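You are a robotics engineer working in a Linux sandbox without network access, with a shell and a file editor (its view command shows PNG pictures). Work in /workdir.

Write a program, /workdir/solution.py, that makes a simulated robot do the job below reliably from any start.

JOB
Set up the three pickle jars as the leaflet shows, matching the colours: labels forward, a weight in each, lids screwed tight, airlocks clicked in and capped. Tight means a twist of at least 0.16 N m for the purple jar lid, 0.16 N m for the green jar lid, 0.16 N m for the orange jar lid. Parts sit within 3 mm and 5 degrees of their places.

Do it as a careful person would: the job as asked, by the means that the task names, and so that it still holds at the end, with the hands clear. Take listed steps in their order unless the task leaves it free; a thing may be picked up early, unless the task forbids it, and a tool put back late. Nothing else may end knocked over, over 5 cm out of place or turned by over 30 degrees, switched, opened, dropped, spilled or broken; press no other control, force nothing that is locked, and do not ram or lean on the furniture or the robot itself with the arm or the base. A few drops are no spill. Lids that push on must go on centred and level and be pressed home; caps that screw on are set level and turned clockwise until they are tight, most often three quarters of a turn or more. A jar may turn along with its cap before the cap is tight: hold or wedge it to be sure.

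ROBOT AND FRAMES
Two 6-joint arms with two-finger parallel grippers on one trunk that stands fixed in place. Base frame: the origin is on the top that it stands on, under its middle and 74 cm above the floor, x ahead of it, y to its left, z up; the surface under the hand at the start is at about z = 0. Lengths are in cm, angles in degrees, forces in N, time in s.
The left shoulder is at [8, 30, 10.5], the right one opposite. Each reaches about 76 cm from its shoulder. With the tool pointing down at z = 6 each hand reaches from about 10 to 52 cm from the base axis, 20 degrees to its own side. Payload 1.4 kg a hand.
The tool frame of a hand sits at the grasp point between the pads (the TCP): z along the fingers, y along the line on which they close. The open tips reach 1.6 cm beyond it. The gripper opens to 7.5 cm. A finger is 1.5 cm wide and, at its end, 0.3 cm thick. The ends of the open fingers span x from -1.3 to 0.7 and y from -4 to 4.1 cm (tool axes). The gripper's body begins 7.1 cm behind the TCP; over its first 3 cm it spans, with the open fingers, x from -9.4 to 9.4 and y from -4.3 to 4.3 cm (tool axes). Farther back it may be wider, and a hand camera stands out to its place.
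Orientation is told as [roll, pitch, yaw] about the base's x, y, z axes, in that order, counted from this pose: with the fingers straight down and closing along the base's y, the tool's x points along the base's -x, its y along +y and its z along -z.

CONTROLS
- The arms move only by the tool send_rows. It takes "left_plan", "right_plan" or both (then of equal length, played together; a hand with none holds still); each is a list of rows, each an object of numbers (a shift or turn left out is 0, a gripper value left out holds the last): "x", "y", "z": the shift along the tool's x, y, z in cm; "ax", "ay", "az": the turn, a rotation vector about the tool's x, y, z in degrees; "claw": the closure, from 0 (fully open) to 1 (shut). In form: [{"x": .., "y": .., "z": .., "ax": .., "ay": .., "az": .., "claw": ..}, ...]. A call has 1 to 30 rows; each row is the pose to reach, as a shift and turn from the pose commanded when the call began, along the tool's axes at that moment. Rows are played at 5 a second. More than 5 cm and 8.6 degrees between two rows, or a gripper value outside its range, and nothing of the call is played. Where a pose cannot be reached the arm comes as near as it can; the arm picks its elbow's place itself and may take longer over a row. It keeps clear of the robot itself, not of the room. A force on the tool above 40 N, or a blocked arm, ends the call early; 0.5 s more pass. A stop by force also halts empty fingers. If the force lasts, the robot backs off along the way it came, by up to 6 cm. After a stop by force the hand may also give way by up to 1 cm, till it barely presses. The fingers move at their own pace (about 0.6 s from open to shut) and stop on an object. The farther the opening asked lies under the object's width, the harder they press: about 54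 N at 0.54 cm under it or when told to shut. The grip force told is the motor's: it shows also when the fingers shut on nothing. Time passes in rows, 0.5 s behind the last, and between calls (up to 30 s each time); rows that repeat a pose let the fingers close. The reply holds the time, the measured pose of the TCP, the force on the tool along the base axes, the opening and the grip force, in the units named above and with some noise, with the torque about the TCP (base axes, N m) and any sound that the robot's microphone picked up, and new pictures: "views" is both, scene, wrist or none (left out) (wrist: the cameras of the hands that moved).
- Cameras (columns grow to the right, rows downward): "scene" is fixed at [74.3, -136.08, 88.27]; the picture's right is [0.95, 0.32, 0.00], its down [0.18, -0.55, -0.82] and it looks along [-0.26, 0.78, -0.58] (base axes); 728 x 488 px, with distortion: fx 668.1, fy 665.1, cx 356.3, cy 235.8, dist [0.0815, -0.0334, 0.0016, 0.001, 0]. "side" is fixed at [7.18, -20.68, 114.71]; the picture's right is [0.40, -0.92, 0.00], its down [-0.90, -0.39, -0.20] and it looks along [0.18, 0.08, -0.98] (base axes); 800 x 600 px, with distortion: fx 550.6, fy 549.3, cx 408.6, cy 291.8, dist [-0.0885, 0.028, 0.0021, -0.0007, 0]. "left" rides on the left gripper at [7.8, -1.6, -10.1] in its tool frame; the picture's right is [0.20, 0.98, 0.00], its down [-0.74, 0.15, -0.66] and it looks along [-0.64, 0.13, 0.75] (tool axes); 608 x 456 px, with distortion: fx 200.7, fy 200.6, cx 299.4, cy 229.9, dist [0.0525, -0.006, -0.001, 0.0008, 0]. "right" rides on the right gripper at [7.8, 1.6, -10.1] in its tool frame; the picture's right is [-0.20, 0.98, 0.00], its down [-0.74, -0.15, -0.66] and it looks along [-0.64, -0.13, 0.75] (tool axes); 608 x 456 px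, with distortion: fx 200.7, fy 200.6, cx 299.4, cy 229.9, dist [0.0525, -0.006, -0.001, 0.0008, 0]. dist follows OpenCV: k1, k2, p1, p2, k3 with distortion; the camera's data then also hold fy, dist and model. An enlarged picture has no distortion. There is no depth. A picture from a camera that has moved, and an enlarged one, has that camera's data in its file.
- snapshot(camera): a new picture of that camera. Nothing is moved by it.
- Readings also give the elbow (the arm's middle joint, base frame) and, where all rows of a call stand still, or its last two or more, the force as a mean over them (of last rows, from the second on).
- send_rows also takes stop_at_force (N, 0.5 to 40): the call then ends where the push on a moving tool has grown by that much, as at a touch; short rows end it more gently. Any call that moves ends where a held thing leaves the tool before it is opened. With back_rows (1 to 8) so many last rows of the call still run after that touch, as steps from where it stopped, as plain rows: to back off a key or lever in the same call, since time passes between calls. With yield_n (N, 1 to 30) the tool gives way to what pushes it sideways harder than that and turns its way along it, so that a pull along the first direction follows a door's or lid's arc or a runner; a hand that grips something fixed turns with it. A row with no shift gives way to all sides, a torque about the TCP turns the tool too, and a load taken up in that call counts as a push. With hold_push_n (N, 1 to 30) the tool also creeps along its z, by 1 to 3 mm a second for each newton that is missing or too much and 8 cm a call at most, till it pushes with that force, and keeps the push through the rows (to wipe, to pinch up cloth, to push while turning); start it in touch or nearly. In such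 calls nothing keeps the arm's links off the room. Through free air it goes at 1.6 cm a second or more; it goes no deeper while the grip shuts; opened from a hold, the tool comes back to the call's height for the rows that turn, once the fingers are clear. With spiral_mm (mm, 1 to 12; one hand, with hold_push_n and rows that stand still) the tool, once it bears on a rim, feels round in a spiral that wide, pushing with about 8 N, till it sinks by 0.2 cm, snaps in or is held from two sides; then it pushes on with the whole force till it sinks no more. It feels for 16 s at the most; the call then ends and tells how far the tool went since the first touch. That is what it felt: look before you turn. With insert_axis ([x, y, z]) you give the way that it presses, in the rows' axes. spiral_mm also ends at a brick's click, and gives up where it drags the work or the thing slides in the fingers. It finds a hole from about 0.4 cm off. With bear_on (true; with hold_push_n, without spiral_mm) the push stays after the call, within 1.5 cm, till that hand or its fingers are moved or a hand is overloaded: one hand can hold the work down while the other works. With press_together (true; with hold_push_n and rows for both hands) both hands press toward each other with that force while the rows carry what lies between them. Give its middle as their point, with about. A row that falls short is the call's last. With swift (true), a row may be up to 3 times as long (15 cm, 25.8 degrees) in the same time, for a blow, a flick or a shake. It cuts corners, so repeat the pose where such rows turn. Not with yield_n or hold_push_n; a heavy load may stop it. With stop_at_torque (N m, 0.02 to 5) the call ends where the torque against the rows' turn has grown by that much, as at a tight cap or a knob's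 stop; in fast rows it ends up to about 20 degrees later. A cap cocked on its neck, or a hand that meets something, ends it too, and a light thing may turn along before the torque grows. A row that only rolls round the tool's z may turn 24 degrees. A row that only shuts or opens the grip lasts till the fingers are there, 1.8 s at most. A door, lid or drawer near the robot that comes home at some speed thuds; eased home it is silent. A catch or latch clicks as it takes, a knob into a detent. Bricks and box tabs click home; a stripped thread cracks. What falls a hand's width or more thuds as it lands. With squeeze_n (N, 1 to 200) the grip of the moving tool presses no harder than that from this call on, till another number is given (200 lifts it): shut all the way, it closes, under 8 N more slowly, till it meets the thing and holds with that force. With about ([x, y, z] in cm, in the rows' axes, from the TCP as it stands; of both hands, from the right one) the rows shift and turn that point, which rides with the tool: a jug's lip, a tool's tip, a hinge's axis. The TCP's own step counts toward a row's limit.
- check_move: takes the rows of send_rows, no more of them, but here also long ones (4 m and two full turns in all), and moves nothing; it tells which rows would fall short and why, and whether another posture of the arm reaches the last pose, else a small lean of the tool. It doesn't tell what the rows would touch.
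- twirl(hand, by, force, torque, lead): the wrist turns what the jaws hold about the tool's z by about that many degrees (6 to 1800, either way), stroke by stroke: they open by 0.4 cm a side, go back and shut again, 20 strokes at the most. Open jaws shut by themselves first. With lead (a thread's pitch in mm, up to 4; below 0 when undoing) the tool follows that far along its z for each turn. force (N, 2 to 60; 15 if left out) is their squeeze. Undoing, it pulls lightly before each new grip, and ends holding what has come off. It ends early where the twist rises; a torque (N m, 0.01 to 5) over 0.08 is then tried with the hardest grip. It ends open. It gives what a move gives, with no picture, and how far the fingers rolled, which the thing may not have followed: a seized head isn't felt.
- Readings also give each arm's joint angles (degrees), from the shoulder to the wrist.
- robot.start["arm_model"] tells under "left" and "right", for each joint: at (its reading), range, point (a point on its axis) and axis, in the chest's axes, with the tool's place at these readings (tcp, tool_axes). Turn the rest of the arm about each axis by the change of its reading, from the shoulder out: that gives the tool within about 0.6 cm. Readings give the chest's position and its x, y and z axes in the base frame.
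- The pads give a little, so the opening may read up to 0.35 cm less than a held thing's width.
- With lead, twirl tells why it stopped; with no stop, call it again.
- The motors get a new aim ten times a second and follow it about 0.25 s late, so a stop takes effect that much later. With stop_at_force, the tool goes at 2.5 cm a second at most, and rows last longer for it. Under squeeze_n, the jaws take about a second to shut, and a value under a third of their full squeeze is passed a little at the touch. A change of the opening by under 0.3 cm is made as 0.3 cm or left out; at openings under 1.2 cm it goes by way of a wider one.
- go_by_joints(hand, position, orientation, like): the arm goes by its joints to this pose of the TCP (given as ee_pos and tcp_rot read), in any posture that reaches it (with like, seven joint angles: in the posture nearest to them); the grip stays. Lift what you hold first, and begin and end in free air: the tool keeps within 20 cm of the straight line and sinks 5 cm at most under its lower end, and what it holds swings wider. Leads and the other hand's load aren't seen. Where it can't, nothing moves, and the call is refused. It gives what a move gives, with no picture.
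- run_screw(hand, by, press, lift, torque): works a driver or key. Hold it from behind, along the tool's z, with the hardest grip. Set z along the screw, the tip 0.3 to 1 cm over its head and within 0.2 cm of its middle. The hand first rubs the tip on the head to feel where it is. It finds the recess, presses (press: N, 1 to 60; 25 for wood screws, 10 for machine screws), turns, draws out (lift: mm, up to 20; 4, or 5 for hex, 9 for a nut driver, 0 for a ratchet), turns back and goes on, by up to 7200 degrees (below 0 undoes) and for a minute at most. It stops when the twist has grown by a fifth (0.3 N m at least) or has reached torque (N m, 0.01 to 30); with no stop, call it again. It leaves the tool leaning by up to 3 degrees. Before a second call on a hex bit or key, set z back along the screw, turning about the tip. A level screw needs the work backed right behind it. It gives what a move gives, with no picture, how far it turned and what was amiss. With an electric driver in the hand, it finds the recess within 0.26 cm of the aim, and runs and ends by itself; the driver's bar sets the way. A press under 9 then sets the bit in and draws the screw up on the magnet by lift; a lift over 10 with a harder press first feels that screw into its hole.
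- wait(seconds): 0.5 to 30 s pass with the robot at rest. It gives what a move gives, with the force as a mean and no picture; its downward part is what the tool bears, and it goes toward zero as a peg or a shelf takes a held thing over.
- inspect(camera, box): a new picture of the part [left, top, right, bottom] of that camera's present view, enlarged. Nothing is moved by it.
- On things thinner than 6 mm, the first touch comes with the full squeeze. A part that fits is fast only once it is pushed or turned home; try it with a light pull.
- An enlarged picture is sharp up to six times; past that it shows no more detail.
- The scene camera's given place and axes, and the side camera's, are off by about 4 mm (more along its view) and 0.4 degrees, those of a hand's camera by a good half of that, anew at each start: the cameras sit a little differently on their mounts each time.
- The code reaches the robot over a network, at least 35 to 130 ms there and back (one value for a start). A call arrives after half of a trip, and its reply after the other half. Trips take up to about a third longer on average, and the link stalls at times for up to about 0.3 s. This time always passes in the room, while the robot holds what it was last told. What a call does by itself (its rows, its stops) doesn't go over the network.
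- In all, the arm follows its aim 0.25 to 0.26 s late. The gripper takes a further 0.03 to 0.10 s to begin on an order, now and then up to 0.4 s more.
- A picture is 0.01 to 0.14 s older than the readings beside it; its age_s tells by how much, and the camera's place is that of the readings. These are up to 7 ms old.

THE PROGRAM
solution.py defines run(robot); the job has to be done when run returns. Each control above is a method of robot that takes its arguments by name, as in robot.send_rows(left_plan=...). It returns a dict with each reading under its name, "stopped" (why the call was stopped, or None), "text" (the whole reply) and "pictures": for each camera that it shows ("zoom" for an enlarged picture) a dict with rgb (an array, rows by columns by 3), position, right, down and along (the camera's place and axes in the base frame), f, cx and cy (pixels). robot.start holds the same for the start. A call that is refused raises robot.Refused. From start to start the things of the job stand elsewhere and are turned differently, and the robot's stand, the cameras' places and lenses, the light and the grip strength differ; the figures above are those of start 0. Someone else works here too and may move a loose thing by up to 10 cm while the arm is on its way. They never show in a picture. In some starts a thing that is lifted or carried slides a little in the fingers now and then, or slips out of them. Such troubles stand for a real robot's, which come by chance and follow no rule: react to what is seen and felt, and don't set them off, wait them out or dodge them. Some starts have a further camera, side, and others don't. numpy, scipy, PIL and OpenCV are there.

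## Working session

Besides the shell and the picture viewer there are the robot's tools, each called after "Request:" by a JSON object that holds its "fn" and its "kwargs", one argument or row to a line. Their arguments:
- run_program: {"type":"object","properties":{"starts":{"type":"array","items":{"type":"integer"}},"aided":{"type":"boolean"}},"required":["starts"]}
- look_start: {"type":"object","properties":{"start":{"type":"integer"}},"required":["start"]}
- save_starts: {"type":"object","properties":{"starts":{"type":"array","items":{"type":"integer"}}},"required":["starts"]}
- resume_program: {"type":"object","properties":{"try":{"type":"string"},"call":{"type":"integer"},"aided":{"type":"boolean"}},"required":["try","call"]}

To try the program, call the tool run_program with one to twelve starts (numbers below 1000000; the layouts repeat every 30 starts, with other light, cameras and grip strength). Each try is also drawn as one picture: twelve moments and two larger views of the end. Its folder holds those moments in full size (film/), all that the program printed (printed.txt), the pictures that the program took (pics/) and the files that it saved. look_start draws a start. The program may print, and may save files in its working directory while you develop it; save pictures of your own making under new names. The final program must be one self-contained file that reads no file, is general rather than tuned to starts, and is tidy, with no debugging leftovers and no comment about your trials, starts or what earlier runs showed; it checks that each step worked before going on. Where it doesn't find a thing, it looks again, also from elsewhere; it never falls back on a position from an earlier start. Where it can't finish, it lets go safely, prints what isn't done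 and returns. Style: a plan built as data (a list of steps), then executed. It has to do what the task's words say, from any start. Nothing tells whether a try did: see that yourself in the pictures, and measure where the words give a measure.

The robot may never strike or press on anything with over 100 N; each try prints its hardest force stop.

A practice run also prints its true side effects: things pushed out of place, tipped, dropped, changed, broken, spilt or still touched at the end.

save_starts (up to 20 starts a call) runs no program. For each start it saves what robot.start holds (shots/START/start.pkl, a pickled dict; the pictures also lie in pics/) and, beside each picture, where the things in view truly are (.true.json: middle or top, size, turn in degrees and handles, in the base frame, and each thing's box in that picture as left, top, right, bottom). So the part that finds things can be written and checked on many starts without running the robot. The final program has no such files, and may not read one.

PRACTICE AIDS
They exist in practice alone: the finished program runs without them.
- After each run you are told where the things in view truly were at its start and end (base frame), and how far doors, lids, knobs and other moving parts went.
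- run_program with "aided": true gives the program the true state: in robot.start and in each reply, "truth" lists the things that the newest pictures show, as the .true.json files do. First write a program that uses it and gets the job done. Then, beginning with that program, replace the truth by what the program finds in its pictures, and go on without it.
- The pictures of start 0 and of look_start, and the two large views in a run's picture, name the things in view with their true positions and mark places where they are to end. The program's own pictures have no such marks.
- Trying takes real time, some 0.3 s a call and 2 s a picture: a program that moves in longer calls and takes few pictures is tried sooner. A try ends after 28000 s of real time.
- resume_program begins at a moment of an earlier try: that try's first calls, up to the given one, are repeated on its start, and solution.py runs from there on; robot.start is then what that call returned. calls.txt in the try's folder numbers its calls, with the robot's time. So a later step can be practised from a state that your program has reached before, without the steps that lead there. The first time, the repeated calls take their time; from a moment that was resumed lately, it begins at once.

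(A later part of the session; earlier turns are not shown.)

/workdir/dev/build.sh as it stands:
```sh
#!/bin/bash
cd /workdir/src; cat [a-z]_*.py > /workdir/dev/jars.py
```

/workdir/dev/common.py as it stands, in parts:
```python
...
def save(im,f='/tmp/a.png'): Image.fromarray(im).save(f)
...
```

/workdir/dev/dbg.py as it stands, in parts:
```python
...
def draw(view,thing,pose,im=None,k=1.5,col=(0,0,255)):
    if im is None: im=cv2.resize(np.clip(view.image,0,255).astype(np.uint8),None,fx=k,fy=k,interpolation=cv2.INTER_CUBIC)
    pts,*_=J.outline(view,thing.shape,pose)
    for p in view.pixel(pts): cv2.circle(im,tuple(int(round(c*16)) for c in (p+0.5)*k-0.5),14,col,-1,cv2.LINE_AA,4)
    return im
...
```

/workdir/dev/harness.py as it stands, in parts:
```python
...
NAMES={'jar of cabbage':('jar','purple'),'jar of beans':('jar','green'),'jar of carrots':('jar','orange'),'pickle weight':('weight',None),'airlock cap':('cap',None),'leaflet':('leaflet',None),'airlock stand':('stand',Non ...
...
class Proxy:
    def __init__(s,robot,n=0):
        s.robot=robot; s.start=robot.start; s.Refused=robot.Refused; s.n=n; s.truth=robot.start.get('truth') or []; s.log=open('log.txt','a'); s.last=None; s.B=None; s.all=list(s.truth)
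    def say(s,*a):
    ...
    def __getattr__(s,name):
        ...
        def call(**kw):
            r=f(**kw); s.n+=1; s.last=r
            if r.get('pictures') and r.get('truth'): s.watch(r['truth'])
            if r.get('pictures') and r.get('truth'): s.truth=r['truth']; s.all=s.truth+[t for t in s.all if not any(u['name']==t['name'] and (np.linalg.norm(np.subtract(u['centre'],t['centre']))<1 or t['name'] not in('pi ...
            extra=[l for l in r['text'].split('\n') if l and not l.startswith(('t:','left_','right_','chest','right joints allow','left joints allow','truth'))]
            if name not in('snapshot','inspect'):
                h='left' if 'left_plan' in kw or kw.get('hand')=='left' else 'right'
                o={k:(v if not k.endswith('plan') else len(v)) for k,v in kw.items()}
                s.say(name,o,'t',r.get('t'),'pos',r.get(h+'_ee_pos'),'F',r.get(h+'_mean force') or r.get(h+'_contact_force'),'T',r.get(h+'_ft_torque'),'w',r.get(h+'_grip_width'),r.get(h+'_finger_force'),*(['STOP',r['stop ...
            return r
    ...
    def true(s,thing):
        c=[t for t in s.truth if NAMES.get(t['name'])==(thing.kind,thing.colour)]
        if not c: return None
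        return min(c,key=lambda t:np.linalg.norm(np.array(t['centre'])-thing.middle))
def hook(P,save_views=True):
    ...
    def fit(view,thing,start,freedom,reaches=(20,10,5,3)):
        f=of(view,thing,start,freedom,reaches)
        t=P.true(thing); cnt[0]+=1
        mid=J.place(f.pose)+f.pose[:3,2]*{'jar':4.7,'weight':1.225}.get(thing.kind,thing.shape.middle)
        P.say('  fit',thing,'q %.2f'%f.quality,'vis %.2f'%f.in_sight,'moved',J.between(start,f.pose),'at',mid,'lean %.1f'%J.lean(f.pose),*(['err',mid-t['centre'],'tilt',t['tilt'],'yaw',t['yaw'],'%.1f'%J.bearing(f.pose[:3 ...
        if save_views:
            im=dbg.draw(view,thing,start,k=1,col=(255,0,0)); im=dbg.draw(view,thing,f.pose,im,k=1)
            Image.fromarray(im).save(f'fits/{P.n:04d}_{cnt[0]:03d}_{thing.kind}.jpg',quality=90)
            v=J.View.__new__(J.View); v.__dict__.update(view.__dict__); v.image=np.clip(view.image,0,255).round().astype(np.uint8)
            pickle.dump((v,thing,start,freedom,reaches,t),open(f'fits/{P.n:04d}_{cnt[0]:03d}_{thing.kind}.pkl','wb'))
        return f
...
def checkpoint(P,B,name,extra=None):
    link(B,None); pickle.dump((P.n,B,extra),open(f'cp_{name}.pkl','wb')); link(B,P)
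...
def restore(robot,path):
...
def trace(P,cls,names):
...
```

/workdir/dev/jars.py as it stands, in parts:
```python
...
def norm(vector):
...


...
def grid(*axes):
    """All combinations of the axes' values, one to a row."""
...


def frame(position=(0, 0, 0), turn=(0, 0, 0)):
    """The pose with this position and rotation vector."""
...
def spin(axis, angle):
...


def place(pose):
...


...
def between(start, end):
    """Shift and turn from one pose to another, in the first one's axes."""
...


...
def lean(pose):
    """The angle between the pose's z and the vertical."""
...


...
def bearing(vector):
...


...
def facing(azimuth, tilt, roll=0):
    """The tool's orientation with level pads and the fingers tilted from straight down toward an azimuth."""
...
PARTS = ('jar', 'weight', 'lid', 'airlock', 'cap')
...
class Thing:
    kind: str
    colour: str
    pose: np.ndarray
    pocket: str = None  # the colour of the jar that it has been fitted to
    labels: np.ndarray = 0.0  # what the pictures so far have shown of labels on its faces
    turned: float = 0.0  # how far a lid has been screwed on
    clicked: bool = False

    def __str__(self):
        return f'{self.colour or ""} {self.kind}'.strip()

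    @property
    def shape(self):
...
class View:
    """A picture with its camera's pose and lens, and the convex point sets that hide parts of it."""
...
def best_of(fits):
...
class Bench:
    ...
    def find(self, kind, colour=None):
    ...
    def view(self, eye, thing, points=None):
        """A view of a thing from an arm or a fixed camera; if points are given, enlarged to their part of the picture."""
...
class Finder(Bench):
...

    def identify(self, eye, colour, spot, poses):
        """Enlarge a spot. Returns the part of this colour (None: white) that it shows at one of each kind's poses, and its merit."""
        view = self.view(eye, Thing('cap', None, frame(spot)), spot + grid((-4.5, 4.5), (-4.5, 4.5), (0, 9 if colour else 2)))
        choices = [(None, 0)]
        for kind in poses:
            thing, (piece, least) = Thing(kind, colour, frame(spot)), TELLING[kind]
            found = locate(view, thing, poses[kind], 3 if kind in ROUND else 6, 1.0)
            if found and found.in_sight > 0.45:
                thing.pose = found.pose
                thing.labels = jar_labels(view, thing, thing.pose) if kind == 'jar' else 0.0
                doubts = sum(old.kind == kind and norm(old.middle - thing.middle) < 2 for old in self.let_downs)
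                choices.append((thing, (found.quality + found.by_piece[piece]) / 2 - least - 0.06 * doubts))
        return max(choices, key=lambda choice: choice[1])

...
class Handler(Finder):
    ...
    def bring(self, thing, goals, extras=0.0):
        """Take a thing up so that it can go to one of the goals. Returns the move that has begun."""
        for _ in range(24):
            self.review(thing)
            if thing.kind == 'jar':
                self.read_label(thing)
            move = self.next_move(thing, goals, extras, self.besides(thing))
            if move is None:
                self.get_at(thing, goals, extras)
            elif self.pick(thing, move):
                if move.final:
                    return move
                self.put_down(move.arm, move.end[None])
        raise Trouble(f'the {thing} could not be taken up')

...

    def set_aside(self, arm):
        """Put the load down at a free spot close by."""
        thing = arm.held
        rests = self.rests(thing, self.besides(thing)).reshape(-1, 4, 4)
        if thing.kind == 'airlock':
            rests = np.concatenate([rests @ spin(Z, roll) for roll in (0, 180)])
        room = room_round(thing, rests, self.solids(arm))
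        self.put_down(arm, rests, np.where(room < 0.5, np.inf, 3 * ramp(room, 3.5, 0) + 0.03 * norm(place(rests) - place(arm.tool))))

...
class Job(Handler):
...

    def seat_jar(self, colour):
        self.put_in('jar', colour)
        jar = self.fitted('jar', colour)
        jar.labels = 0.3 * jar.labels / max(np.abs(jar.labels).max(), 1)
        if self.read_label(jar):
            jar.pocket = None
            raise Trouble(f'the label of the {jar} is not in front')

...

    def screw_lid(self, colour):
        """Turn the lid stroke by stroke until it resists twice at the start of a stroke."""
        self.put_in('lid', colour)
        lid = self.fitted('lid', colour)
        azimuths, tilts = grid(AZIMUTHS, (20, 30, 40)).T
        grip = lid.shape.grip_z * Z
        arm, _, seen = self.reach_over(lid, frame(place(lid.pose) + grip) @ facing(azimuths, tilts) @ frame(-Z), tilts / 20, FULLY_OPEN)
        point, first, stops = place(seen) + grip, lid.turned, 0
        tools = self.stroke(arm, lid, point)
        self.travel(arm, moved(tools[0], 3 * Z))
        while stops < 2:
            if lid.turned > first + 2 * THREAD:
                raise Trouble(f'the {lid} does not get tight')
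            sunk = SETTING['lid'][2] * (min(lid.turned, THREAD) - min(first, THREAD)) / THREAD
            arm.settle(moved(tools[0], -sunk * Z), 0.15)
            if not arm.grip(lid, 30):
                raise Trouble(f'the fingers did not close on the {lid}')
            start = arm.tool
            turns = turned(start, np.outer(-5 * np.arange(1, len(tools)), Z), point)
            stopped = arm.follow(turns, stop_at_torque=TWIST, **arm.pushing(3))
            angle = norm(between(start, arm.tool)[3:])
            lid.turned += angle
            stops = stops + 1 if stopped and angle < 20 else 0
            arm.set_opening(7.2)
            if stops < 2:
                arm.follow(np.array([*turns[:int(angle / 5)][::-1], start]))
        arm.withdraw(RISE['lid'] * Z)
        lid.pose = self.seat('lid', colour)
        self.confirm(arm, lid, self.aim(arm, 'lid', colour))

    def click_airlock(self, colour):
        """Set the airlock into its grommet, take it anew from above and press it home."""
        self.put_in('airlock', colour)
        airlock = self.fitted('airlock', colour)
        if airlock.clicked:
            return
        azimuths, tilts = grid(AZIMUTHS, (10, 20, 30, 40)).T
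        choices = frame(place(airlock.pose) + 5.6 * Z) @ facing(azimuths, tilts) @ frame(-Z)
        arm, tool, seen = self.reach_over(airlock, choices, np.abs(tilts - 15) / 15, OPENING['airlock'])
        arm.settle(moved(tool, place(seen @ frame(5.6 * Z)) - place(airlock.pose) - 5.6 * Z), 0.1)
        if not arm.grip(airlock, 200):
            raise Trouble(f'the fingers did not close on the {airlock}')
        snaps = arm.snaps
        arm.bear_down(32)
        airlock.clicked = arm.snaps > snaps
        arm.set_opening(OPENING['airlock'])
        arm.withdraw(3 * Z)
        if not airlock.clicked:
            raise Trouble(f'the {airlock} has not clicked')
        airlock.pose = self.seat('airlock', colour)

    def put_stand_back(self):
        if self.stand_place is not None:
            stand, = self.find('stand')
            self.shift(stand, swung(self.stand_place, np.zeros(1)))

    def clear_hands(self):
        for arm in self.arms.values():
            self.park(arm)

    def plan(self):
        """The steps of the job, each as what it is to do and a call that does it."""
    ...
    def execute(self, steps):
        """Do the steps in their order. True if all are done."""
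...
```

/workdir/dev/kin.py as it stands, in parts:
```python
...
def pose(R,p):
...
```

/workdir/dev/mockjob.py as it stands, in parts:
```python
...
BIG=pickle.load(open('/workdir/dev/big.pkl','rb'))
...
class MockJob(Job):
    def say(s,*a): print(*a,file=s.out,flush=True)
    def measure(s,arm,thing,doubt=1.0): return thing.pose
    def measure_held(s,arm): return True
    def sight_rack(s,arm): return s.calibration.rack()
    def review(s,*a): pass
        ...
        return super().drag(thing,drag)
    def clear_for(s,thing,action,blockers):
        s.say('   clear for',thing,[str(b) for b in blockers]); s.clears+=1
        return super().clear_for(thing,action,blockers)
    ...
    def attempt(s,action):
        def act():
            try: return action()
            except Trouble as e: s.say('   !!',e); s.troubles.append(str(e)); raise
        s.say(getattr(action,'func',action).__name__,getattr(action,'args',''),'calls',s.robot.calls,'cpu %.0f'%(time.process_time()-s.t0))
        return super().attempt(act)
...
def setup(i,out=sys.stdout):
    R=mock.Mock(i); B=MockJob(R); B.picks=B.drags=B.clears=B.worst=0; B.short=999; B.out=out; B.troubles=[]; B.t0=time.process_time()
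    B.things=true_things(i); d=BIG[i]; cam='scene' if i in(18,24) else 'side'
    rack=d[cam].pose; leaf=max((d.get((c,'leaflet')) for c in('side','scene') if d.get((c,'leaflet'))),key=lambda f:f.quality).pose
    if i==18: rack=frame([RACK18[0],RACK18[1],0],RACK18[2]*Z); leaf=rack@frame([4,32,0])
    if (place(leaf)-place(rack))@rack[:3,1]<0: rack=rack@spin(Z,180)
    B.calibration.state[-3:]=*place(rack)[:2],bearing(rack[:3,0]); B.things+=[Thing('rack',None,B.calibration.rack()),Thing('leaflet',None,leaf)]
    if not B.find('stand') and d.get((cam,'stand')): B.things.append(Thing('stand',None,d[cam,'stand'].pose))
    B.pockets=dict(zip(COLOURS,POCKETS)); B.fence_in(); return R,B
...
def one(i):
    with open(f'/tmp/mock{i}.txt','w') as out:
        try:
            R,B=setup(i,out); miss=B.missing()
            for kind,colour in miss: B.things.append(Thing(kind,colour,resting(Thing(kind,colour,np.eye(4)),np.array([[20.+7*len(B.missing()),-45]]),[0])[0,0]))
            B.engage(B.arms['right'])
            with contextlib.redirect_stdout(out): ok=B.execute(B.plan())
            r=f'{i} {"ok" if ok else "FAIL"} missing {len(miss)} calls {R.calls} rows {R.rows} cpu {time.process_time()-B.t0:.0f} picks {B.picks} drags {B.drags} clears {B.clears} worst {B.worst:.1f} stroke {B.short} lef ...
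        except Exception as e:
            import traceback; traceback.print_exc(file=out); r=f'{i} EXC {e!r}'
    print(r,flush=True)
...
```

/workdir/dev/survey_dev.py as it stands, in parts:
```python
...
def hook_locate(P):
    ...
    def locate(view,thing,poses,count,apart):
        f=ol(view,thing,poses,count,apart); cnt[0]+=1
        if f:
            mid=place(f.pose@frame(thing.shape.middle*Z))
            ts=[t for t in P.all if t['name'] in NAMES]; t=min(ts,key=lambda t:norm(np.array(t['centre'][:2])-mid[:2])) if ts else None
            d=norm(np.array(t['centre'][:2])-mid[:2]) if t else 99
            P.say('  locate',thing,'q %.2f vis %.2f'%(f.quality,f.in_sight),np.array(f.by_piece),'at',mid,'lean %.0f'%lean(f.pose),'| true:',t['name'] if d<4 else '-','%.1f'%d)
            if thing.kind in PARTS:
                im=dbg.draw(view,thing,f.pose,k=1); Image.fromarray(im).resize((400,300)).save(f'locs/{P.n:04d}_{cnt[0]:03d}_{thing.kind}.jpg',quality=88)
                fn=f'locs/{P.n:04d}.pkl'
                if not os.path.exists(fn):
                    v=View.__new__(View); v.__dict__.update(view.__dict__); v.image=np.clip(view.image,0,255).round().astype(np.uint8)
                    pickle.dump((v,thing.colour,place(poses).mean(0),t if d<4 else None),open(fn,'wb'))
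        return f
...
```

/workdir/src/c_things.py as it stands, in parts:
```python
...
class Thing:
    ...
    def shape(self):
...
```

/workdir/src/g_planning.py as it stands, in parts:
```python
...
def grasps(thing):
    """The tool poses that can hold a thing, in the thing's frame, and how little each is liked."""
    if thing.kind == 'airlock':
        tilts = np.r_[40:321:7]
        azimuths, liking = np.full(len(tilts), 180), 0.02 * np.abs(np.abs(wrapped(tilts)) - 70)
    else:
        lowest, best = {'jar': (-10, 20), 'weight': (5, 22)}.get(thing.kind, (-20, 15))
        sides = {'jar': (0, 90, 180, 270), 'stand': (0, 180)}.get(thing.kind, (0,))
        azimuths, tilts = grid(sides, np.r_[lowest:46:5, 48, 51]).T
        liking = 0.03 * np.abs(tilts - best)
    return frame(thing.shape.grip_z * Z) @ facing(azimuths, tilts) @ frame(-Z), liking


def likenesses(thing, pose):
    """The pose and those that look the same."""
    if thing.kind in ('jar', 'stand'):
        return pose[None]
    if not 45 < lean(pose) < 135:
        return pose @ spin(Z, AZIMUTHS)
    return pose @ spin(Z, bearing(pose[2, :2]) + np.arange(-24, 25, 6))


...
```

```bash
cd /workdir; python - <<'EOF'
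p='/workdir/src/g_planning.py'; s=open(p).read()
old=s[s.index("    if thing.kind == 'airlock':\n        tilts = np.r_[40:321:7]"):s.index("def likenesses")]
new='''    if thing.kind == 'airlock':
        azimuths, tilts, rolls = grid((180,), np.r_[19:162:7], (0, 180)).T
    else:
        sides = {'jar': (0, 90, 180, 270), 'stand': (0, 180)}.get(thing.kind, (0,))
        azimuths, tilts, rolls = grid(sides, np.r_[{'jar': -10, 'weight': 5}.get(thing.kind, -20):46:5, 48, 51], (0,)).T
    liking = 0.025 * np.abs(tilts - {'jar': 20, 'weight': 22, 'airlock': 70}.get(thing.kind, 15))
    return frame(thing.shape.grip_z * Z) @ facing(azimuths, tilts, rolls) @ frame(-Z), liking


'''
s=s.replace(old,new); open(p,'w').write(s)
p='/workdir/src/j_handling.py'; s=open(p).read()
s=s.replace("""        if thing.kind == 'airlock':
            rests = np.concatenate([rests @ spin(Z, roll) for roll in (0, 180)])
""","")
open(p,'w').write(s)
EOF
dev/build.sh; cd dev; python - <<'EOF'
import sys; sys.path.insert(0,'/workdir/dev')
from mockjob import *
for k,v in BIG[18].items(): print(k, v and (place(v.pose),bearing(v.pose[:3,0]),v.quality))
EOF
grep -h 'rack' ../runs/006_start18/log.txt ../runs/006_start18/printed.txt | tail -5
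```

```text
scene (array([ -8.08, -37.71,  -0.  ]), np.float64(45.272281367942924), np.float64(0.2906361509279891))
('scene', 'stand') (array([ 64.99, -40.8 ,   0.  ]), np.float64(134.76172636470145), np.float64(0.7018094511459875))
('scene', 'leaflet') (array([ 5.63,  0.6 , -0.  ]), np.float64(30.50684375599049), np.float64(0.2365683173212665))
side (array([ 39.64, -21.88,   0.02]), np.float64(134.8841409942501), np.float64(0.5372978565694699))
('side', 'stand') (array([ 65.57, -40.43,   0.02]), np.float64(135.07484916425682), np.float64(0.9423591610294713))
('side', 'leaflet') (array([56.08,  2.19,  0.15]), np.float64(-46.70631361882109), np.float64(0.8470957712891576))grep: ../runs/006_start18/log.txt: No such file or directory
```

View /workdir/shots/18/pics/000_side.png

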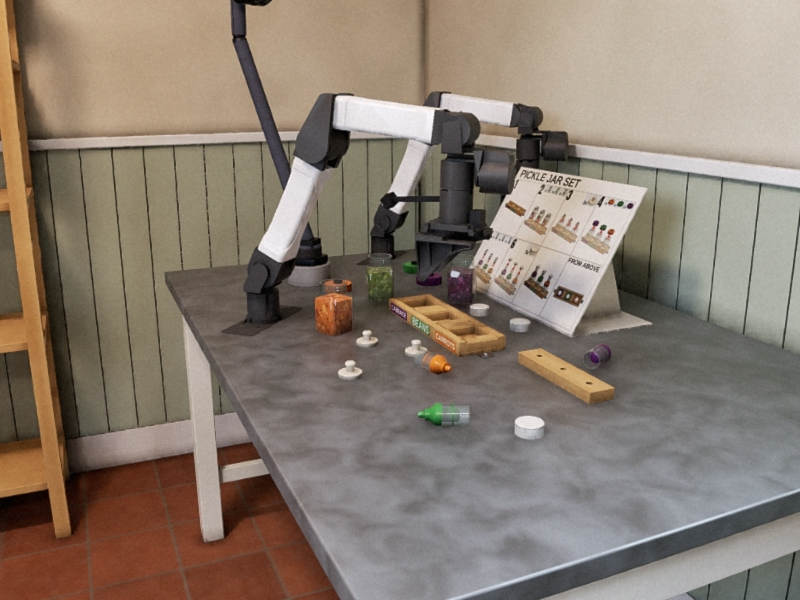

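```bash
cd /workdir/dev; sed -i "s/cam='scene' if i in(18,24) else 'side'/cam='scene' if i in(24,) else 'side'/; /if i==18: rack=frame/d; /^RACK18/d" mockjob.py; export OMP_NUM_THREADS=1; time python mockjob.py > /tmp/mockall.txt 2>&1; sort -n /tmp/mockall.txt | cut -c1-260
```

```text
0 ok missing 0 calls 357 rows 2748 cpu 27 picks 19 drags 9 clears 1 worst 7.8 stroke 125 left False []
1 ok missing 0 calls 335 rows 2578 cpu 19 picks 20 drags 2 clears 0 worst 9.6 stroke 125 left True []
2 ok missing 0 calls 353 rows 2599 cpu 28 picks 20 drags 6 clears 1 worst 5.4 stroke 125 left False ['the right arm has no clear way']
3 ok missing 0 calls 341 rows 2658 cpu 24 picks 19 drags 3 clears 0 worst 8.8 stroke 125 left True []
4 ok missing 0 calls 298 rows 2215 cpu 13 picks 17 drags 2 clears 0 worst 5.0 stroke 125 left False []
5 ok missing 0 calls 347 rows 2685 cpu 17 picks 19 drags 4 clears 0 worst 6.5 stroke 125 left True []
6 ok missing 0 calls 330 rows 2511 cpu 21 picks 18 drags 6 clears 0 worst 8.5 stroke 125 left False []
7 ok missing 0 calls 263 rows 1962 cpu 6 picks 15 drags 0 clears 0 worst 6.7 stroke 125 left False []
8 ok missing 0 calls 316 rows 2461 cpu 13 picks 18 drags 1 clears 0 worst 10.7 stroke 125 left True []
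9 ok missing 0 calls 401 rows 3040 cpu 21 picks 22 drags 10 clears 1 worst 6.9 stroke 125 left False ['the right arm has no clear way']
10 ok missing 0 calls 295 rows 2183 cpu 15 picks 18 drags 0 clears 1 worst 6.4 stroke 125 left False []
11 ok missing 0 calls 368 rows 3112 cpu 12 picks 20 drags 2 clears 0 worst 10.4 stroke 95 left True []
12 ok missing 0 calls 331 rows 2559 cpu 15 picks 20 drags 2 clears 1 worst 11.0 stroke 125 left False []
13 ok missing 0 calls 297 rows 2335 cpu 13 picks 17 drags 0 clears 0 worst 9.0 stroke 125 left True ['the left arm has no clear way']
14 FAIL missing 0 calls 10 rows 117 cpu 45 picks 0 drags 0 clears 0 worst 0.0 stroke 999 left False ['the green airlock is out of reach', 'the green airlock is out of reach', 'the green airlock is out of reach']
15 ok missing 0 calls 310 rows 2300 cpu 18 picks 18 drags 3 clears 1 worst 7.5 stroke 125 left False []
16 ok missing 0 calls 324 rows 2452 cpu 17 picks 19 drags 3 clears 0 worst 9.3 stroke 125 left False []
17 ok missing 0 calls 320 rows 2409 cpu 14 picks 18 drags 3 clears 0 worst 9.4 stroke 125 left True []
18 ok missing 0 calls 316 rows 2356 cpu 17 picks 18 drags 4 clears 0 worst 10.8 stroke 125 left False []
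19 ok missing 0 calls 313 rows 2386 cpu 23 picks 19 drags 1 clears 0 worst 11.2 stroke 125 left False []
20 ok missing 0 calls 340 rows 2623 cpu 26 picks 20 drags 3 clears 1 worst 11.8 stroke 125 left True []
21 FAIL missing 0 calls 347 rows 2359 cpu 26 picks 23 drags 0 clears 0 worst 11.2 stroke 125 left False ['the right arm has no clear way', 'the right arm has no clear way', 'the right arm has no clear way']
22 ok missing 0 calls 320 rows 2349 cpu 18 picks 19 drags 3 clears 1 worst 10.4 stroke 125 left False []
23 FAIL missing 0 calls 191 rows 1585 cpu 23 picks 18 drags 5 clears 0 worst 5.4 stroke 125 left True ['the right arm has no clear way', 'the right arm has no clear way', 'the right arm has no clear way']
24 ok missing 0 calls 309 rows 2304 cpu 16 picks 18 drags 2 clears 0 worst 6.7 stroke 125 left False []
25 ok missing 0 calls 341 rows 2559 cpu 21 picks 20 drags 4 clears 0 worst 7.7 stroke 125 left False []
26 ok missing 0 calls 283 rows 2182 cpu 10 picks 16 drags 0 clears 0 worst 9.0 stroke 125 left True []
27 ok missing 0 calls 281 rows 2139 cpu 12 picks 17 drags 0 clears 0 worst 8.8 stroke 125 left False []
28 ok missing 0 calls 353 rows 2633 cpu 15 picks 21 drags 4 clears 1 worst 9.5 stroke 125 left False []
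29 ok missing 0 calls 271 rows 1979 cpu 10 picks 16 drags 0 clears 0 worst 8.6 stroke 125 left False []
real	4m43.960s
user	9m14.629s
sys	0m4.420s
```

```bash
cd /workdir/dev; cat > full.py <<'EOF'
"""Runs the built program with logging; the truth (aided) is used for the log only."""
from harness import *
import jars
from jars import *
def pack(view):
    v=View.__new__(View); v.__dict__.update(view.__dict__)
    v.image=cv2.imencode('.png',np.clip(view.image,0,255).round().astype(np.uint8))[1]; return v
def unpack(v):
    v.image=cv2.imdecode(v.image,1).astype(np.float32); return v
def instrument(P):
    os.makedirs('fits',exist_ok=True); rec=[]; of=jars.fit
    def fit(view,thing,*a,**k):
        f=of(view,thing,*a,**k); rec.append((view,thing,f,a)); return f
    jars.fit=fit
    def note(tag,view,thing,f,start,ok,extra=''):
        t=P.true(thing) if thing.kind in NAMES_KINDS else None
        mid=place(f.pose)+f.pose[:3,2]*{'jar':4.7,'weight':1.225}.get(thing.kind,thing.shape.middle)
        P.say(f'  {tag}',thing,'ok' if ok else 'NO','q %.2f vis %.2f'%(f.quality,f.in_sight),np.array(f.by_piece) if tag=='identify' else '','moved',between(start,f.pose).round(1),'at',mid,'lean %.1f'%lean(f.pose),*(['err',mid-t['centre'],'tilt',t['tilt'],'yaw',t['yaw'],'%.0f'%bearing(f.pose[:3,2 if thing.kind=='airlock' else 0])] if t else []),extra)
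        im=dbg.draw(view,thing,start,k=1,col=(255,0,0)); im=dbg.draw(view,thing,f.pose,im,k=1)
        fn=f'fits/{P.n:04d}_{tag}_{thing.kind}'; Image.fromarray(im).save(fn+'.jpg',quality=85)
        pickle.dump((pack(view),thing,start,f,t),open(fn+'.pkl','wb'))
    def wrap(cls,name,getthing):
        f0=getattr(cls,name)
        def g(s,*a,**k):
            rec.clear(); th=getthing(s,*a); start=None if th is None else (a[0].load if name=='measure_held' else th.pose).copy()
            r=f0(s,*a,**k)
            if name=='identify':
                for kind in a[3]:
                    c=[x for x in rec if x[1].kind==kind]
                    if c:
                        b=best_of(x[2] for x in c); view,thing,_,aa=next(x for x in c if x[2] is b); thing=Thing(kind,thing.colour,b.pose)
                        note(name,view,thing,b,aa[0],r[0] is not None and r[0].kind==kind,'merit %.2f'%r[1])
            elif rec:
                b=best_of(x[2] for x in rec); note(name,rec[0][0],th,b,start,r is not None and r is not False,getattr(a[0],'name',getattr(a[0],'hand',''))+(f' labels {np.round(th.labels,1)}' if th.kind=='jar' else ''))
            return r
        setattr(cls,name,g)
    wrap(Job,'measure',lambda s,eye,th,*a:th); wrap(Job,'measure_held',lambda s,arm:arm.held); wrap(Job,'sight_rack',lambda s,arm:s.find('rack')[0]); wrap(Job,'identify',lambda s,*a:None)
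    trace(P,Job,['survey','search','lay_out','pick','put_down','drag','clear_for','seat_jar','put_in','screw_lid','click_airlock','put_stand_back','calibrate','recover','set_aside','lose','clear_hands'])
    oa=Job.attempt
    def attempt(s,action):
        def act():
            try: return action()
            except (Trouble,P.Refused) as e: P.troubles.append(f'{P.n}: {e}'); raise
        s.step=getattr(s,'step',-2)+1; checkpoint(P,s,f'{s.step:02d}_{P.n}') if s.step>=0 else None
        P.say('cpu %.0f'%time.process_time()); return oa(s,act)
    Job.attempt=attempt; P.troubles=[]
    os_=Job.search
    def search(s):
        os_(s)
        for th in s.things:
            c=[t for t in P.all if NAMES.get(t['name'])==(th.kind,th.colour)]
            if c and th.kind!='leaflet':
                t=min(c,key=lambda t:norm(np.array(t['centre'])-th.middle)); e=norm((th.middle-t['centre'])[:2])
                if e>1.6: P.say('BAD',th,th.middle,t); P.troubles.append(f'{P.n}: BAD {th} {e:.1f}')
    Job.search=search
NAMES_KINDS=(*PARTS,'stand')
def finish(P):
    print('calls',P.n,'t',P.last_t,'cpu %.0f'%time.process_time(),*P.troubles,sep=' | ')
def run(robot,no_side=False):
    if no_side: robot.start['pictures'].pop('side',None)
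    P=Proxy(robot); instrument(P); oi=Job.__init__
    def init(s,r): oi(s,r); P.B=s
    Job.__init__=init
    try: jars.run(P)
    finally: finish(P)
def resume(robot,path,upto=None):
    P,B,_=restore(robot,path); instrument(P); k=B.step; B.step-=1
    try: B.execute(B.plan()[k:upto])
    finally: finish(P)
EOF
python - <<'EOF'
p='/workdir/dev/harness.py'; s=open(p).read()
s=s.replace("s.last=None;","s.last=None; s.last_t=0;").replace("r=f(**kw); s.n+=1; s.last=r\n","r=f(**kw); s.n+=1; s.last=r; s.last_t=r.get('t',s.last_t)\n")
open(p,'w').write(s)
EOF
cat > ../solution.py <<'EOF'
import sys; sys.path.insert(0,'/workdir/dev')
import full
def run(robot): full.run(robot)
EOF
```

```text
(no output)
```

Request:
{"fn": "run_program", "kwargs": {
  "starts": [4,7,0,29],
  "aided": true
}}

```text
start 4: the program ran to its end; ended at 426 s after 319 calls; force stops 0; side effects: pj stand was pushed out of place; picture: runs/025_start4/film.png
truly, at the start (base frame, cm): jar of cabbage middle [11.9, 5.0, 4.7], turned 150.0 degrees; pickle weight middle [52.5, -37.9, 1.2], turned -120.0 degrees; airlock cap middle [53.7, -13.8, 0.8], turned 159.0 degrees; jar of beans middle [12.0, -11.2, 4.7], turned -144.0 degrees; pickle weight middle [57.6, -21.5, 1.2], turned -147.0 degrees; airlock cap middle [27.4, -27.7, 0.8], turned 49.0 degrees; jar of carrots middle [9.4, 16.3, 4.7], turned 119.0 degrees; pickle weight middle [32.2, -41.9, 1.2], turned -66.0 degrees; airlock cap middle [55.5, -59.9, 0.8], turned 8.0 degrees; purple jar lid middle [23.7, -20.7, 1.2], turned 153.0 degrees; purple airlock middle [43.2, -39.6, 1.5], turned 171.0 degrees; green jar lid middle [40.3, -2.0, 1.2], turned -39.0 degrees; green airlock middle [70.9, -33.1, 1.5],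 turned 9.0 degrees; orange jar lid middle [26.9, 11.7, 1.2], turned 134.0 degrees; orange airlock middle [67.3, -51.2, 1.5], turned 118.0 degrees; airlock stand middle [62.2, -37.5, 0.9], turned -45.0 degrees
truly, at the end (base frame, cm): jar of cabbage middle [11.9, 5.0, 4.7], turned 150.0 degrees; pickle weight middle [52.5, -37.9, 1.2], turned -120.0 degrees; airlock cap middle [53.7, -13.8, 0.8], turned 159.0 degrees; jar of beans middle [12.0, -11.2, 4.7], turned -144.0 degrees; pickle weight middle [45.8, -12.2, 1.2], turned -127.0 degrees; airlock cap middle [27.4, -27.7, 0.8], turned 49.0 degrees; jar of carrots middle [9.4, 16.3, 4.7], turned 119.0 degrees; pickle weight middle [30.4, -41.1, 1.2], turned -63.0 degrees; airlock cap middle [55.5, -59.9, 0.8], turned 8.0 degrees; purple jar lid middle [23.7, -20.7, 1.2], turned 153.0 degrees; purple airlock middle [43.2, -39.6, 1.5], turned 171.0 degrees; green jar lid middle [40.3, -2.0, 1.2], turned -39.0 degrees; green airlock middle [74.4, -40.6, 1.5], turned 92.0 degrees; orange jar lid middle [26.9, 11.7, 1.2], turned 134.0 degrees; orange airlock middle [56.9, -47.6, 1.5], turned 10.0 degrees; airlock stand middle [33.4, -43.5, 2.7], turned -30.0 degrees
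orange lid 1.9 | 89: BAD green lid 1.9 | 89: BAD green airlock 1.9 | 89: BAD cap 1.9 | 89: BAD cap 1.9 | 89: BAD cap 1.8 | 89: BAD weight 1.9 | 89: BAD orange airlock 1.9 | 89: BAD weight 1.9 | 89: BAD weight 2.0 | 89: BAD orange jar 2.0 | 89: BAD purple jar 2.0 | 89: BAD purple airlock 2.0 | 136: the orange airlock is no longer where it was | 149: BAD stand 2.0 | 149: BAD purple lid 1.9 | 149: BAD green jar 1.9 | 149: BAD orange lid 1.9 | 149: BAD green lid 1.9 | 149: BAD green airlock 1.9 | 149: BAD cap 1.9 | 149: BAD cap 1.9 | 149: BAD cap 1.8 | 149: BAD weight 1.9 | 149: BAD weight 1.9 | 149: BAD weight 2.0 | 149: BAD orange jar 2.0 | 149: BAD purple jar 2.0 | 149: BAD purple airlock 2.0 | 149: BAD orange airlock 2.0 | 154: the right arm did not get there: None | 158: BAD stand 2.0 | 158: BAD purple lid 1.9 | 158: BAD green jar 1.9 | 158: BAD orange lid 1.9 | 158: BAD green lid 1.9 | 158: BAD green airlock 1.9 | 158: BAD cap 1.9 | 158: BAD cap 1.9 | 158: BAD cap 1.8 | 158: BAD weight 1.9 | 158: BAD weight 1.9 | 158: BAD weight 2.0 | 158: BAD orange jar 2.0 | 158: BAD purple jar 2.0 | 158: BAD purple airlock 2.0 | 158: BAD orange airlock 2.0 | 165: the right arm did not get there: None | 169: BAD stand 2.0 | 169: BAD purple lid 1.9 | 169: BAD green jar 1.9 | 169: BAD orange lid 1.9 | 169: BAD green lid 1.9 | 169: BAD green airlock 1.7 | 169: BAD cap 1.9 | 169: BAD cap 1.9 | 169: BAD cap 1.8 | 169: BAD weight 1.9 | 169: BAD weight 1.9 | 169: BAD weight 2.0 | 169: BAD orange jar 2.0 | 169: BAD purple jar 2.0 | 169: BAD purple airlock 2.0 | 169: BAD orange airlock 1.8 | 177: the green airlock is no longer where it was | 183: BAD stand 2.0 | 183: BAD purple lid 1.9 | 183: BAD green jar 1.9 | 183: BAD orange lid 1.9 | 183: BAD green lid 1.9 | 183: BAD cap 1.9 | 183: BAD cap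 1.9 | 183: BAD cap 1.8 | 183: BAD weight 1.9 | 183: BAD weight 1.9 | 183: BAD weight 2.0 | 183: BAD orange jar 2.0 | 183: BAD purple jar 2.0 | 183: BAD purple airlock 2.0 | 183: BAD orange airlock 1.8 | 183: BAD green airlock 1.8 | 195: the right arm did not get there: None | 198: BAD stand 2.0 | 198: BAD purple lid 1.9 | 198: BAD green jar 1.9 | 198: BAD orange lid 1.9 | 198: BAD green lid 1.9 | 198: BAD cap 1.9 | 198: BAD cap 1.9 | 198: BAD cap 1.8 | 198: BAD weight 1.9 | 198: BAD weight 1.9 | 198: BAD weight 2.0 | 198: BAD orange jar 2.0 | 198: BAD purple jar 2.0 | 198: BAD purple airlock 2.0 | 198: BAD orange airlock 1.8 | 198: BAD green airlock 1.8 | 274: the right hand is held back

start 7: the program ran to its end; ended at 858 s after 779 calls; force stops 0; side effects: none; picture: runs/025_start7/film.png
truly, at the start (base frame, cm): jar of cabbage middle [25.2, 4.5, 4.7], turned 106.0 degrees; pickle weight middle [12.9, -13.0, 1.2], turned 30.0 degrees; airlock cap middle [49.7, -46.4, 0.8], turned 149.0 degrees; jar of beans middle [22.7, -14.9, 4.7], turned 54.0 degrees; pickle weight middle [17.0, -40.5, 1.2], turned 6.0 degrees; airlock cap middle [49.4, -56.0, 0.8], turned 168.0 degrees; jar of carrots middle [16.8, -4.7, 4.7], turned 13.0 degrees; pickle weight middle [28.6, -64.6, 1.2], turned -13.0 degrees; airlock cap middle [44.1, -32.6, 0.8], turned -134.0 degrees; purple jar lid middle [41.1, -6.2, 1.2], turned 6.0 degrees; purple airlock middle [27.0, -53.8, 1.5], turned 19.0 degrees; green jar lid middle [36.6, 12.9, 1.2], turned 91.0 degrees; green airlock middle [41.4, -65.5, 1.5], turned -141.0 degrees; orange jar lid middle [47.4, 5.0, 1.2], turned -83.0 degrees; orange airlock middle [22.3, -24.7, 1.5], turned 128.0 degrees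; airlock stand middle [35.8, -58.2, 0.9], turned -93.0 degrees
truly, at the end (base frame, cm): jar of cabbage middle [25.2, 4.5, 4.7], turned 106.0 degrees; pickle weight middle [12.9, -13.0, 1.2], turned 30.0 degrees; airlock cap middle [49.7, -46.4, 0.8], turned 149.0 degrees; jar of beans middle [31.9, -17.2, 5.3], turned -2.0 degrees; pickle weight middle [17.0, -40.5, 1.2], turned 6.0 degrees; airlock cap middle [49.4, -56.0, 0.8], turned 168.0 degrees; jar of carrots middle [16.8, -4.7, 4.7], turned 13.0 degrees; pickle weight middle [28.6, -64.6, 1.2], turned -13.0 degrees; airlock cap middle [44.1, -32.6, 0.8], turned -134.0 degrees; purple jar lid middle [41.1, -6.2, 1.2], turned 6.0 degrees; purple airlock middle [27.0, -53.8, 1.5], turned 19.0 degrees; green jar lid middle [36.6, 12.9, 1.2], turned 91.0 degrees; green airlock middle [41.4, -65.5, 1.5], turned -141.0 degrees; orange jar lid middle [47.4, 5.0, 1.2], turned -83.0 degrees; orange airlock middle [22.3, -24.7, 1.5], turned 128.0 degrees; airlock stand middle [35.8, -58.2, 0.9], turned -93.0 degrees
Stopped, because not found: green jar. Not done:
- stand the green jar in its pocket, label forward
- stand the purple jar in its pocket, label forward
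- stand the orange jar in its pocket, label forward
- put a weight in the green jar
- put a weight in the purple jar
- put a weight in the orange jar
- screw the green lid on
- screw the purple lid on
- screw the orange lid on
- click the green airlock in
- click the purple airlock in
- click the orange airlock in
- cap the green airlock
- cap the purple airlock
- cap the orange airlock
- put the airlock stand back
- take the hands away
calls | 779 | t | 857.8 | cpu 272 | 25: the rack's labels cannot be made out | 176: BAD weight 32.1 | 179: the weight is no longer where it was | 254: BAD weight 33.4 | 257: the weight is no longer where it was | 388: BAD weight 32.3 | 391: the weight is no longer where it was | 479: the label of the green jar is not in front | 523: the green jar does not sit right | 525: BAD green jar 1.7 | 534: the green jar is no longer where it was

start 0: the program ran to its end; ended at 1850 s after 1320 calls; force stops 0; side effects: pj stand was pushed out of place; picture: runs/025_start0/film.png
truly, at the start (base frame, cm): jar of cabbage middle [8.0, 10.7, 4.7], turned 140.0 degrees; pickle weight middle [53.6, -46.8, 1.2], turned 169.0 degrees; airlock cap middle [63.4, -26.2, 0.8], turned 118.0 degrees; jar of beans middle [15.3, -13.6, 4.7], turned 51.0 degrees; pickle weight middle [38.0, -55.8, 1.2], turned -143.0 degrees; airlock cap middle [41.7, -39.0, 0.8], turned -31.0 degrees; jar of carrots middle [27.1, -27.2, 4.7], turned -179.0 degrees; pickle weight middle [63.5, -63.9, 1.2], turned 16.0 degrees; airlock cap middle [32.8, -49.0, 0.8], turned 42.0 degrees; purple jar lid middle [39.6, -5.2, 1.2], turned -95.0 degrees; purple airlock middle [70.7, -60.4, 1.5], turned -75.0 degrees; green jar lid middle [7.3,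 -6.1, 1.2], turned -118.0 degrees; green airlock middle [53.1, -20.4, 1.5], turned -85.0 degrees; orange jar lid middle [26.4, -3.7, 1.2], turned -146.0 degrees; orange airlock middle [76.5, -48.5, 1.5], turned -142.0 degrees; leaflet middle [67.4, -5.4, 13.3], turned -55.0 degrees
truly, at the end (base frame, cm): jar of cabbage middle [8.0, 10.7, 4.7], turned 140.0 degrees; pickle weight middle [47.1, -55.9, 1.2], turned 109.0 degrees; airlock cap middle [63.4, -26.2, 0.8], turned 118.0 degrees; jar of beans middle [41.7, -22.6, 6.3], turned -53.0 degrees; pickle weight middle [38.0, -55.8, 1.2], turned -143.0 degrees; airlock cap middle [41.7, -39.0, 0.8], turned -31.0 degrees; jar of carrots middle [47.4, -30.4, 5.5], turned -45.0 degrees; pickle weight middle [63.5, -63.9, 1.2], turned 16.0 degrees; airlock cap middle [32.8, -49.0, 0.8], turned 42.0 degrees; purple jar lid middle [39.6, -5.2, 1.2], turned -95.0 degrees; purple airlock middle [19.0, -0.3, 1.5], turned 150.0 degrees; green jar lid middle [7.3, -6.1, 1.2], turned -118.0 degrees; green airlock middle [53.1, -20.4, 1.5], turned -85.0 degrees; orange jar lid middle [26.4, -3.7, 1.2], turned -146.0 degrees; orange airlock middle [23.6, -39.7, 1.5], turned -120.0 degrees; airlock stand middle [51.2, -43.9, 0.9], turned 30.0 degrees
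Stopped, because not found: green jar. Not done:
- stand the green jar in its pocket, label forward
- stand the purple jar in its pocket, label forward
- put a weight in the orange jar
- put a weight in the green jar
- put a weight in the purple jar
- screw the orange lid on
- screw the green lid on
- screw the purple lid on
- click the orange airlock in
- click the green airlock in
- click the purple airlock in
- cap the orange airlock
- cap the green airlock
- cap the purple airlock
- put the airlock stand back
- take the hands away
calls | 1320 | t | 1850.2 | cpu 411 | 235: the orange airlock is no longer where it was | 248: BAD stand 1.6 | 316: the stand is no longer where it was | 554: the label of the orange jar is not in front | 647: the label of the green jar is not in front | 694: the right hand is held back | 740: the green jar does not sit right | 779: the green jar is no longer where it was

start 29: the program ran to its end; ended at 1377 s after 969 calls; force stops 0; side effects: none; picture: runs/025_start29/film.png
truly, at the start (base frame, cm): jar of cabbage middle [9.1, 5.5, 4.7], turned 56.0 degrees; pickle weight middle [66.6, -30.1, 1.2], turned -69.0 degrees; airlock cap middle [53.4, -17.4, 0.8], turned -110.0 degrees; jar of beans middle [21.2, -24.9, 4.7], turned -57.0 degrees; pickle weight middle [59.9, -21.9, 1.2], turned -52.0 degrees; airlock cap middle [48.5, -60.9, 0.8], turned -86.0 degrees; jar of carrots middle [17.8, -15.5, 4.7], turned 166.0 degrees; pickle weight middle [48.5, -40.4, 1.2], turned 95.0 degrees; airlock cap middle [30.4, -31.9, 0.8], turned 107.0 degrees; purple jar lid middle [44.5, -10.1, 1.2], turned -126.0 degrees; purple airlock middle [55.4, -41.5, 1.5], turned -20.0 degrees; green jar lid middle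 [21.7, 11.7, 1.2], turned -177.0 degrees; green airlock middle [39.0, -38.2, 1.5], turned 6.0 degrees; orange jar lid middle [27.4, 1.1, 1.2], turned -160.0 degrees; orange airlock middle [47.8, -52.0, 1.5], turned 44.0 degrees; leaflet middle [57.4, 2.2, 13.3], turned -46.0 degrees
truly, at the end (base frame, cm): jar of cabbage middle [30.6, -11.8, 4.9], turned -45.0 degrees; pickle weight middle [66.6, -30.1, 1.2], turned -69.0 degrees; airlock cap middle [53.4, -17.4, 0.8], turned -110.0 degrees; jar of beans middle [36.7, -19.8, 5.5], turned -45.0 degrees; pickle weight middle [59.9, -21.9, 1.2], turned -52.0 degrees; airlock cap middle [48.5, -60.9, 0.8], turned -86.0 degrees; jar of carrots middle [43.8, -26.9, 5.5], turned -45.0 degrees; pickle weight middle [48.5, -40.4, 1.2], turned 95.0 degrees; airlock cap middle [30.4, -31.9, 0.8], turned 107.0 degrees; purple jar lid middle [44.5, -10.1, 1.2], turned -126.0 degrees; purple airlock middle [55.4, -41.5, 1.5], turned -20.0 degrees; green jar lid middle [21.7, 11.7, 1.2], turned -177.0 degrees; green airlock middle [39.0, -38.2, 1.5], turned 6.0 degrees; orange jar lid middle [27.4, 1.1, 1.2], turned -160.0 degrees; orange airlock middle [47.8, -52.0, 1.5], turned 44.0 degrees; airlock stand middle [62.2, -37.5, 0.9], turned -45.0 degrees
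Stopped, because not found: purple jar. Not done:
- stand the purple jar in its pocket, label forward
- put a weight in the orange jar
- put a weight in the green jar
- put a weight in the purple jar
- screw the orange lid on
- screw the green lid on
- screw the purple lid on
- click the orange airlock in
- click the green airlock in
- click the purple airlock in
- cap the orange airlock
- cap the green airlock
- cap the purple airlock
- put the airlock stand back
- take the hands away
calls | 969 | t | 1376.6 | cpu 290 | 86: BAD purple lid 1.6 | 86: BAD green lid 1.7 | 86: BAD orange lid 1.6 | 86: BAD weight 1.6 | 86: BAD weight 1.6 | 258: the label of the purple jar is not in front | 261: BAD purple lid 1.6 | 261: BAD green lid 1.7 | 261: BAD orange lid 1.6 | 261: BAD weight 1.6 | 261: BAD weight 1.6 | 261: BAD purple jar 1.7 | 266: the purple jar is no longer where it was
```

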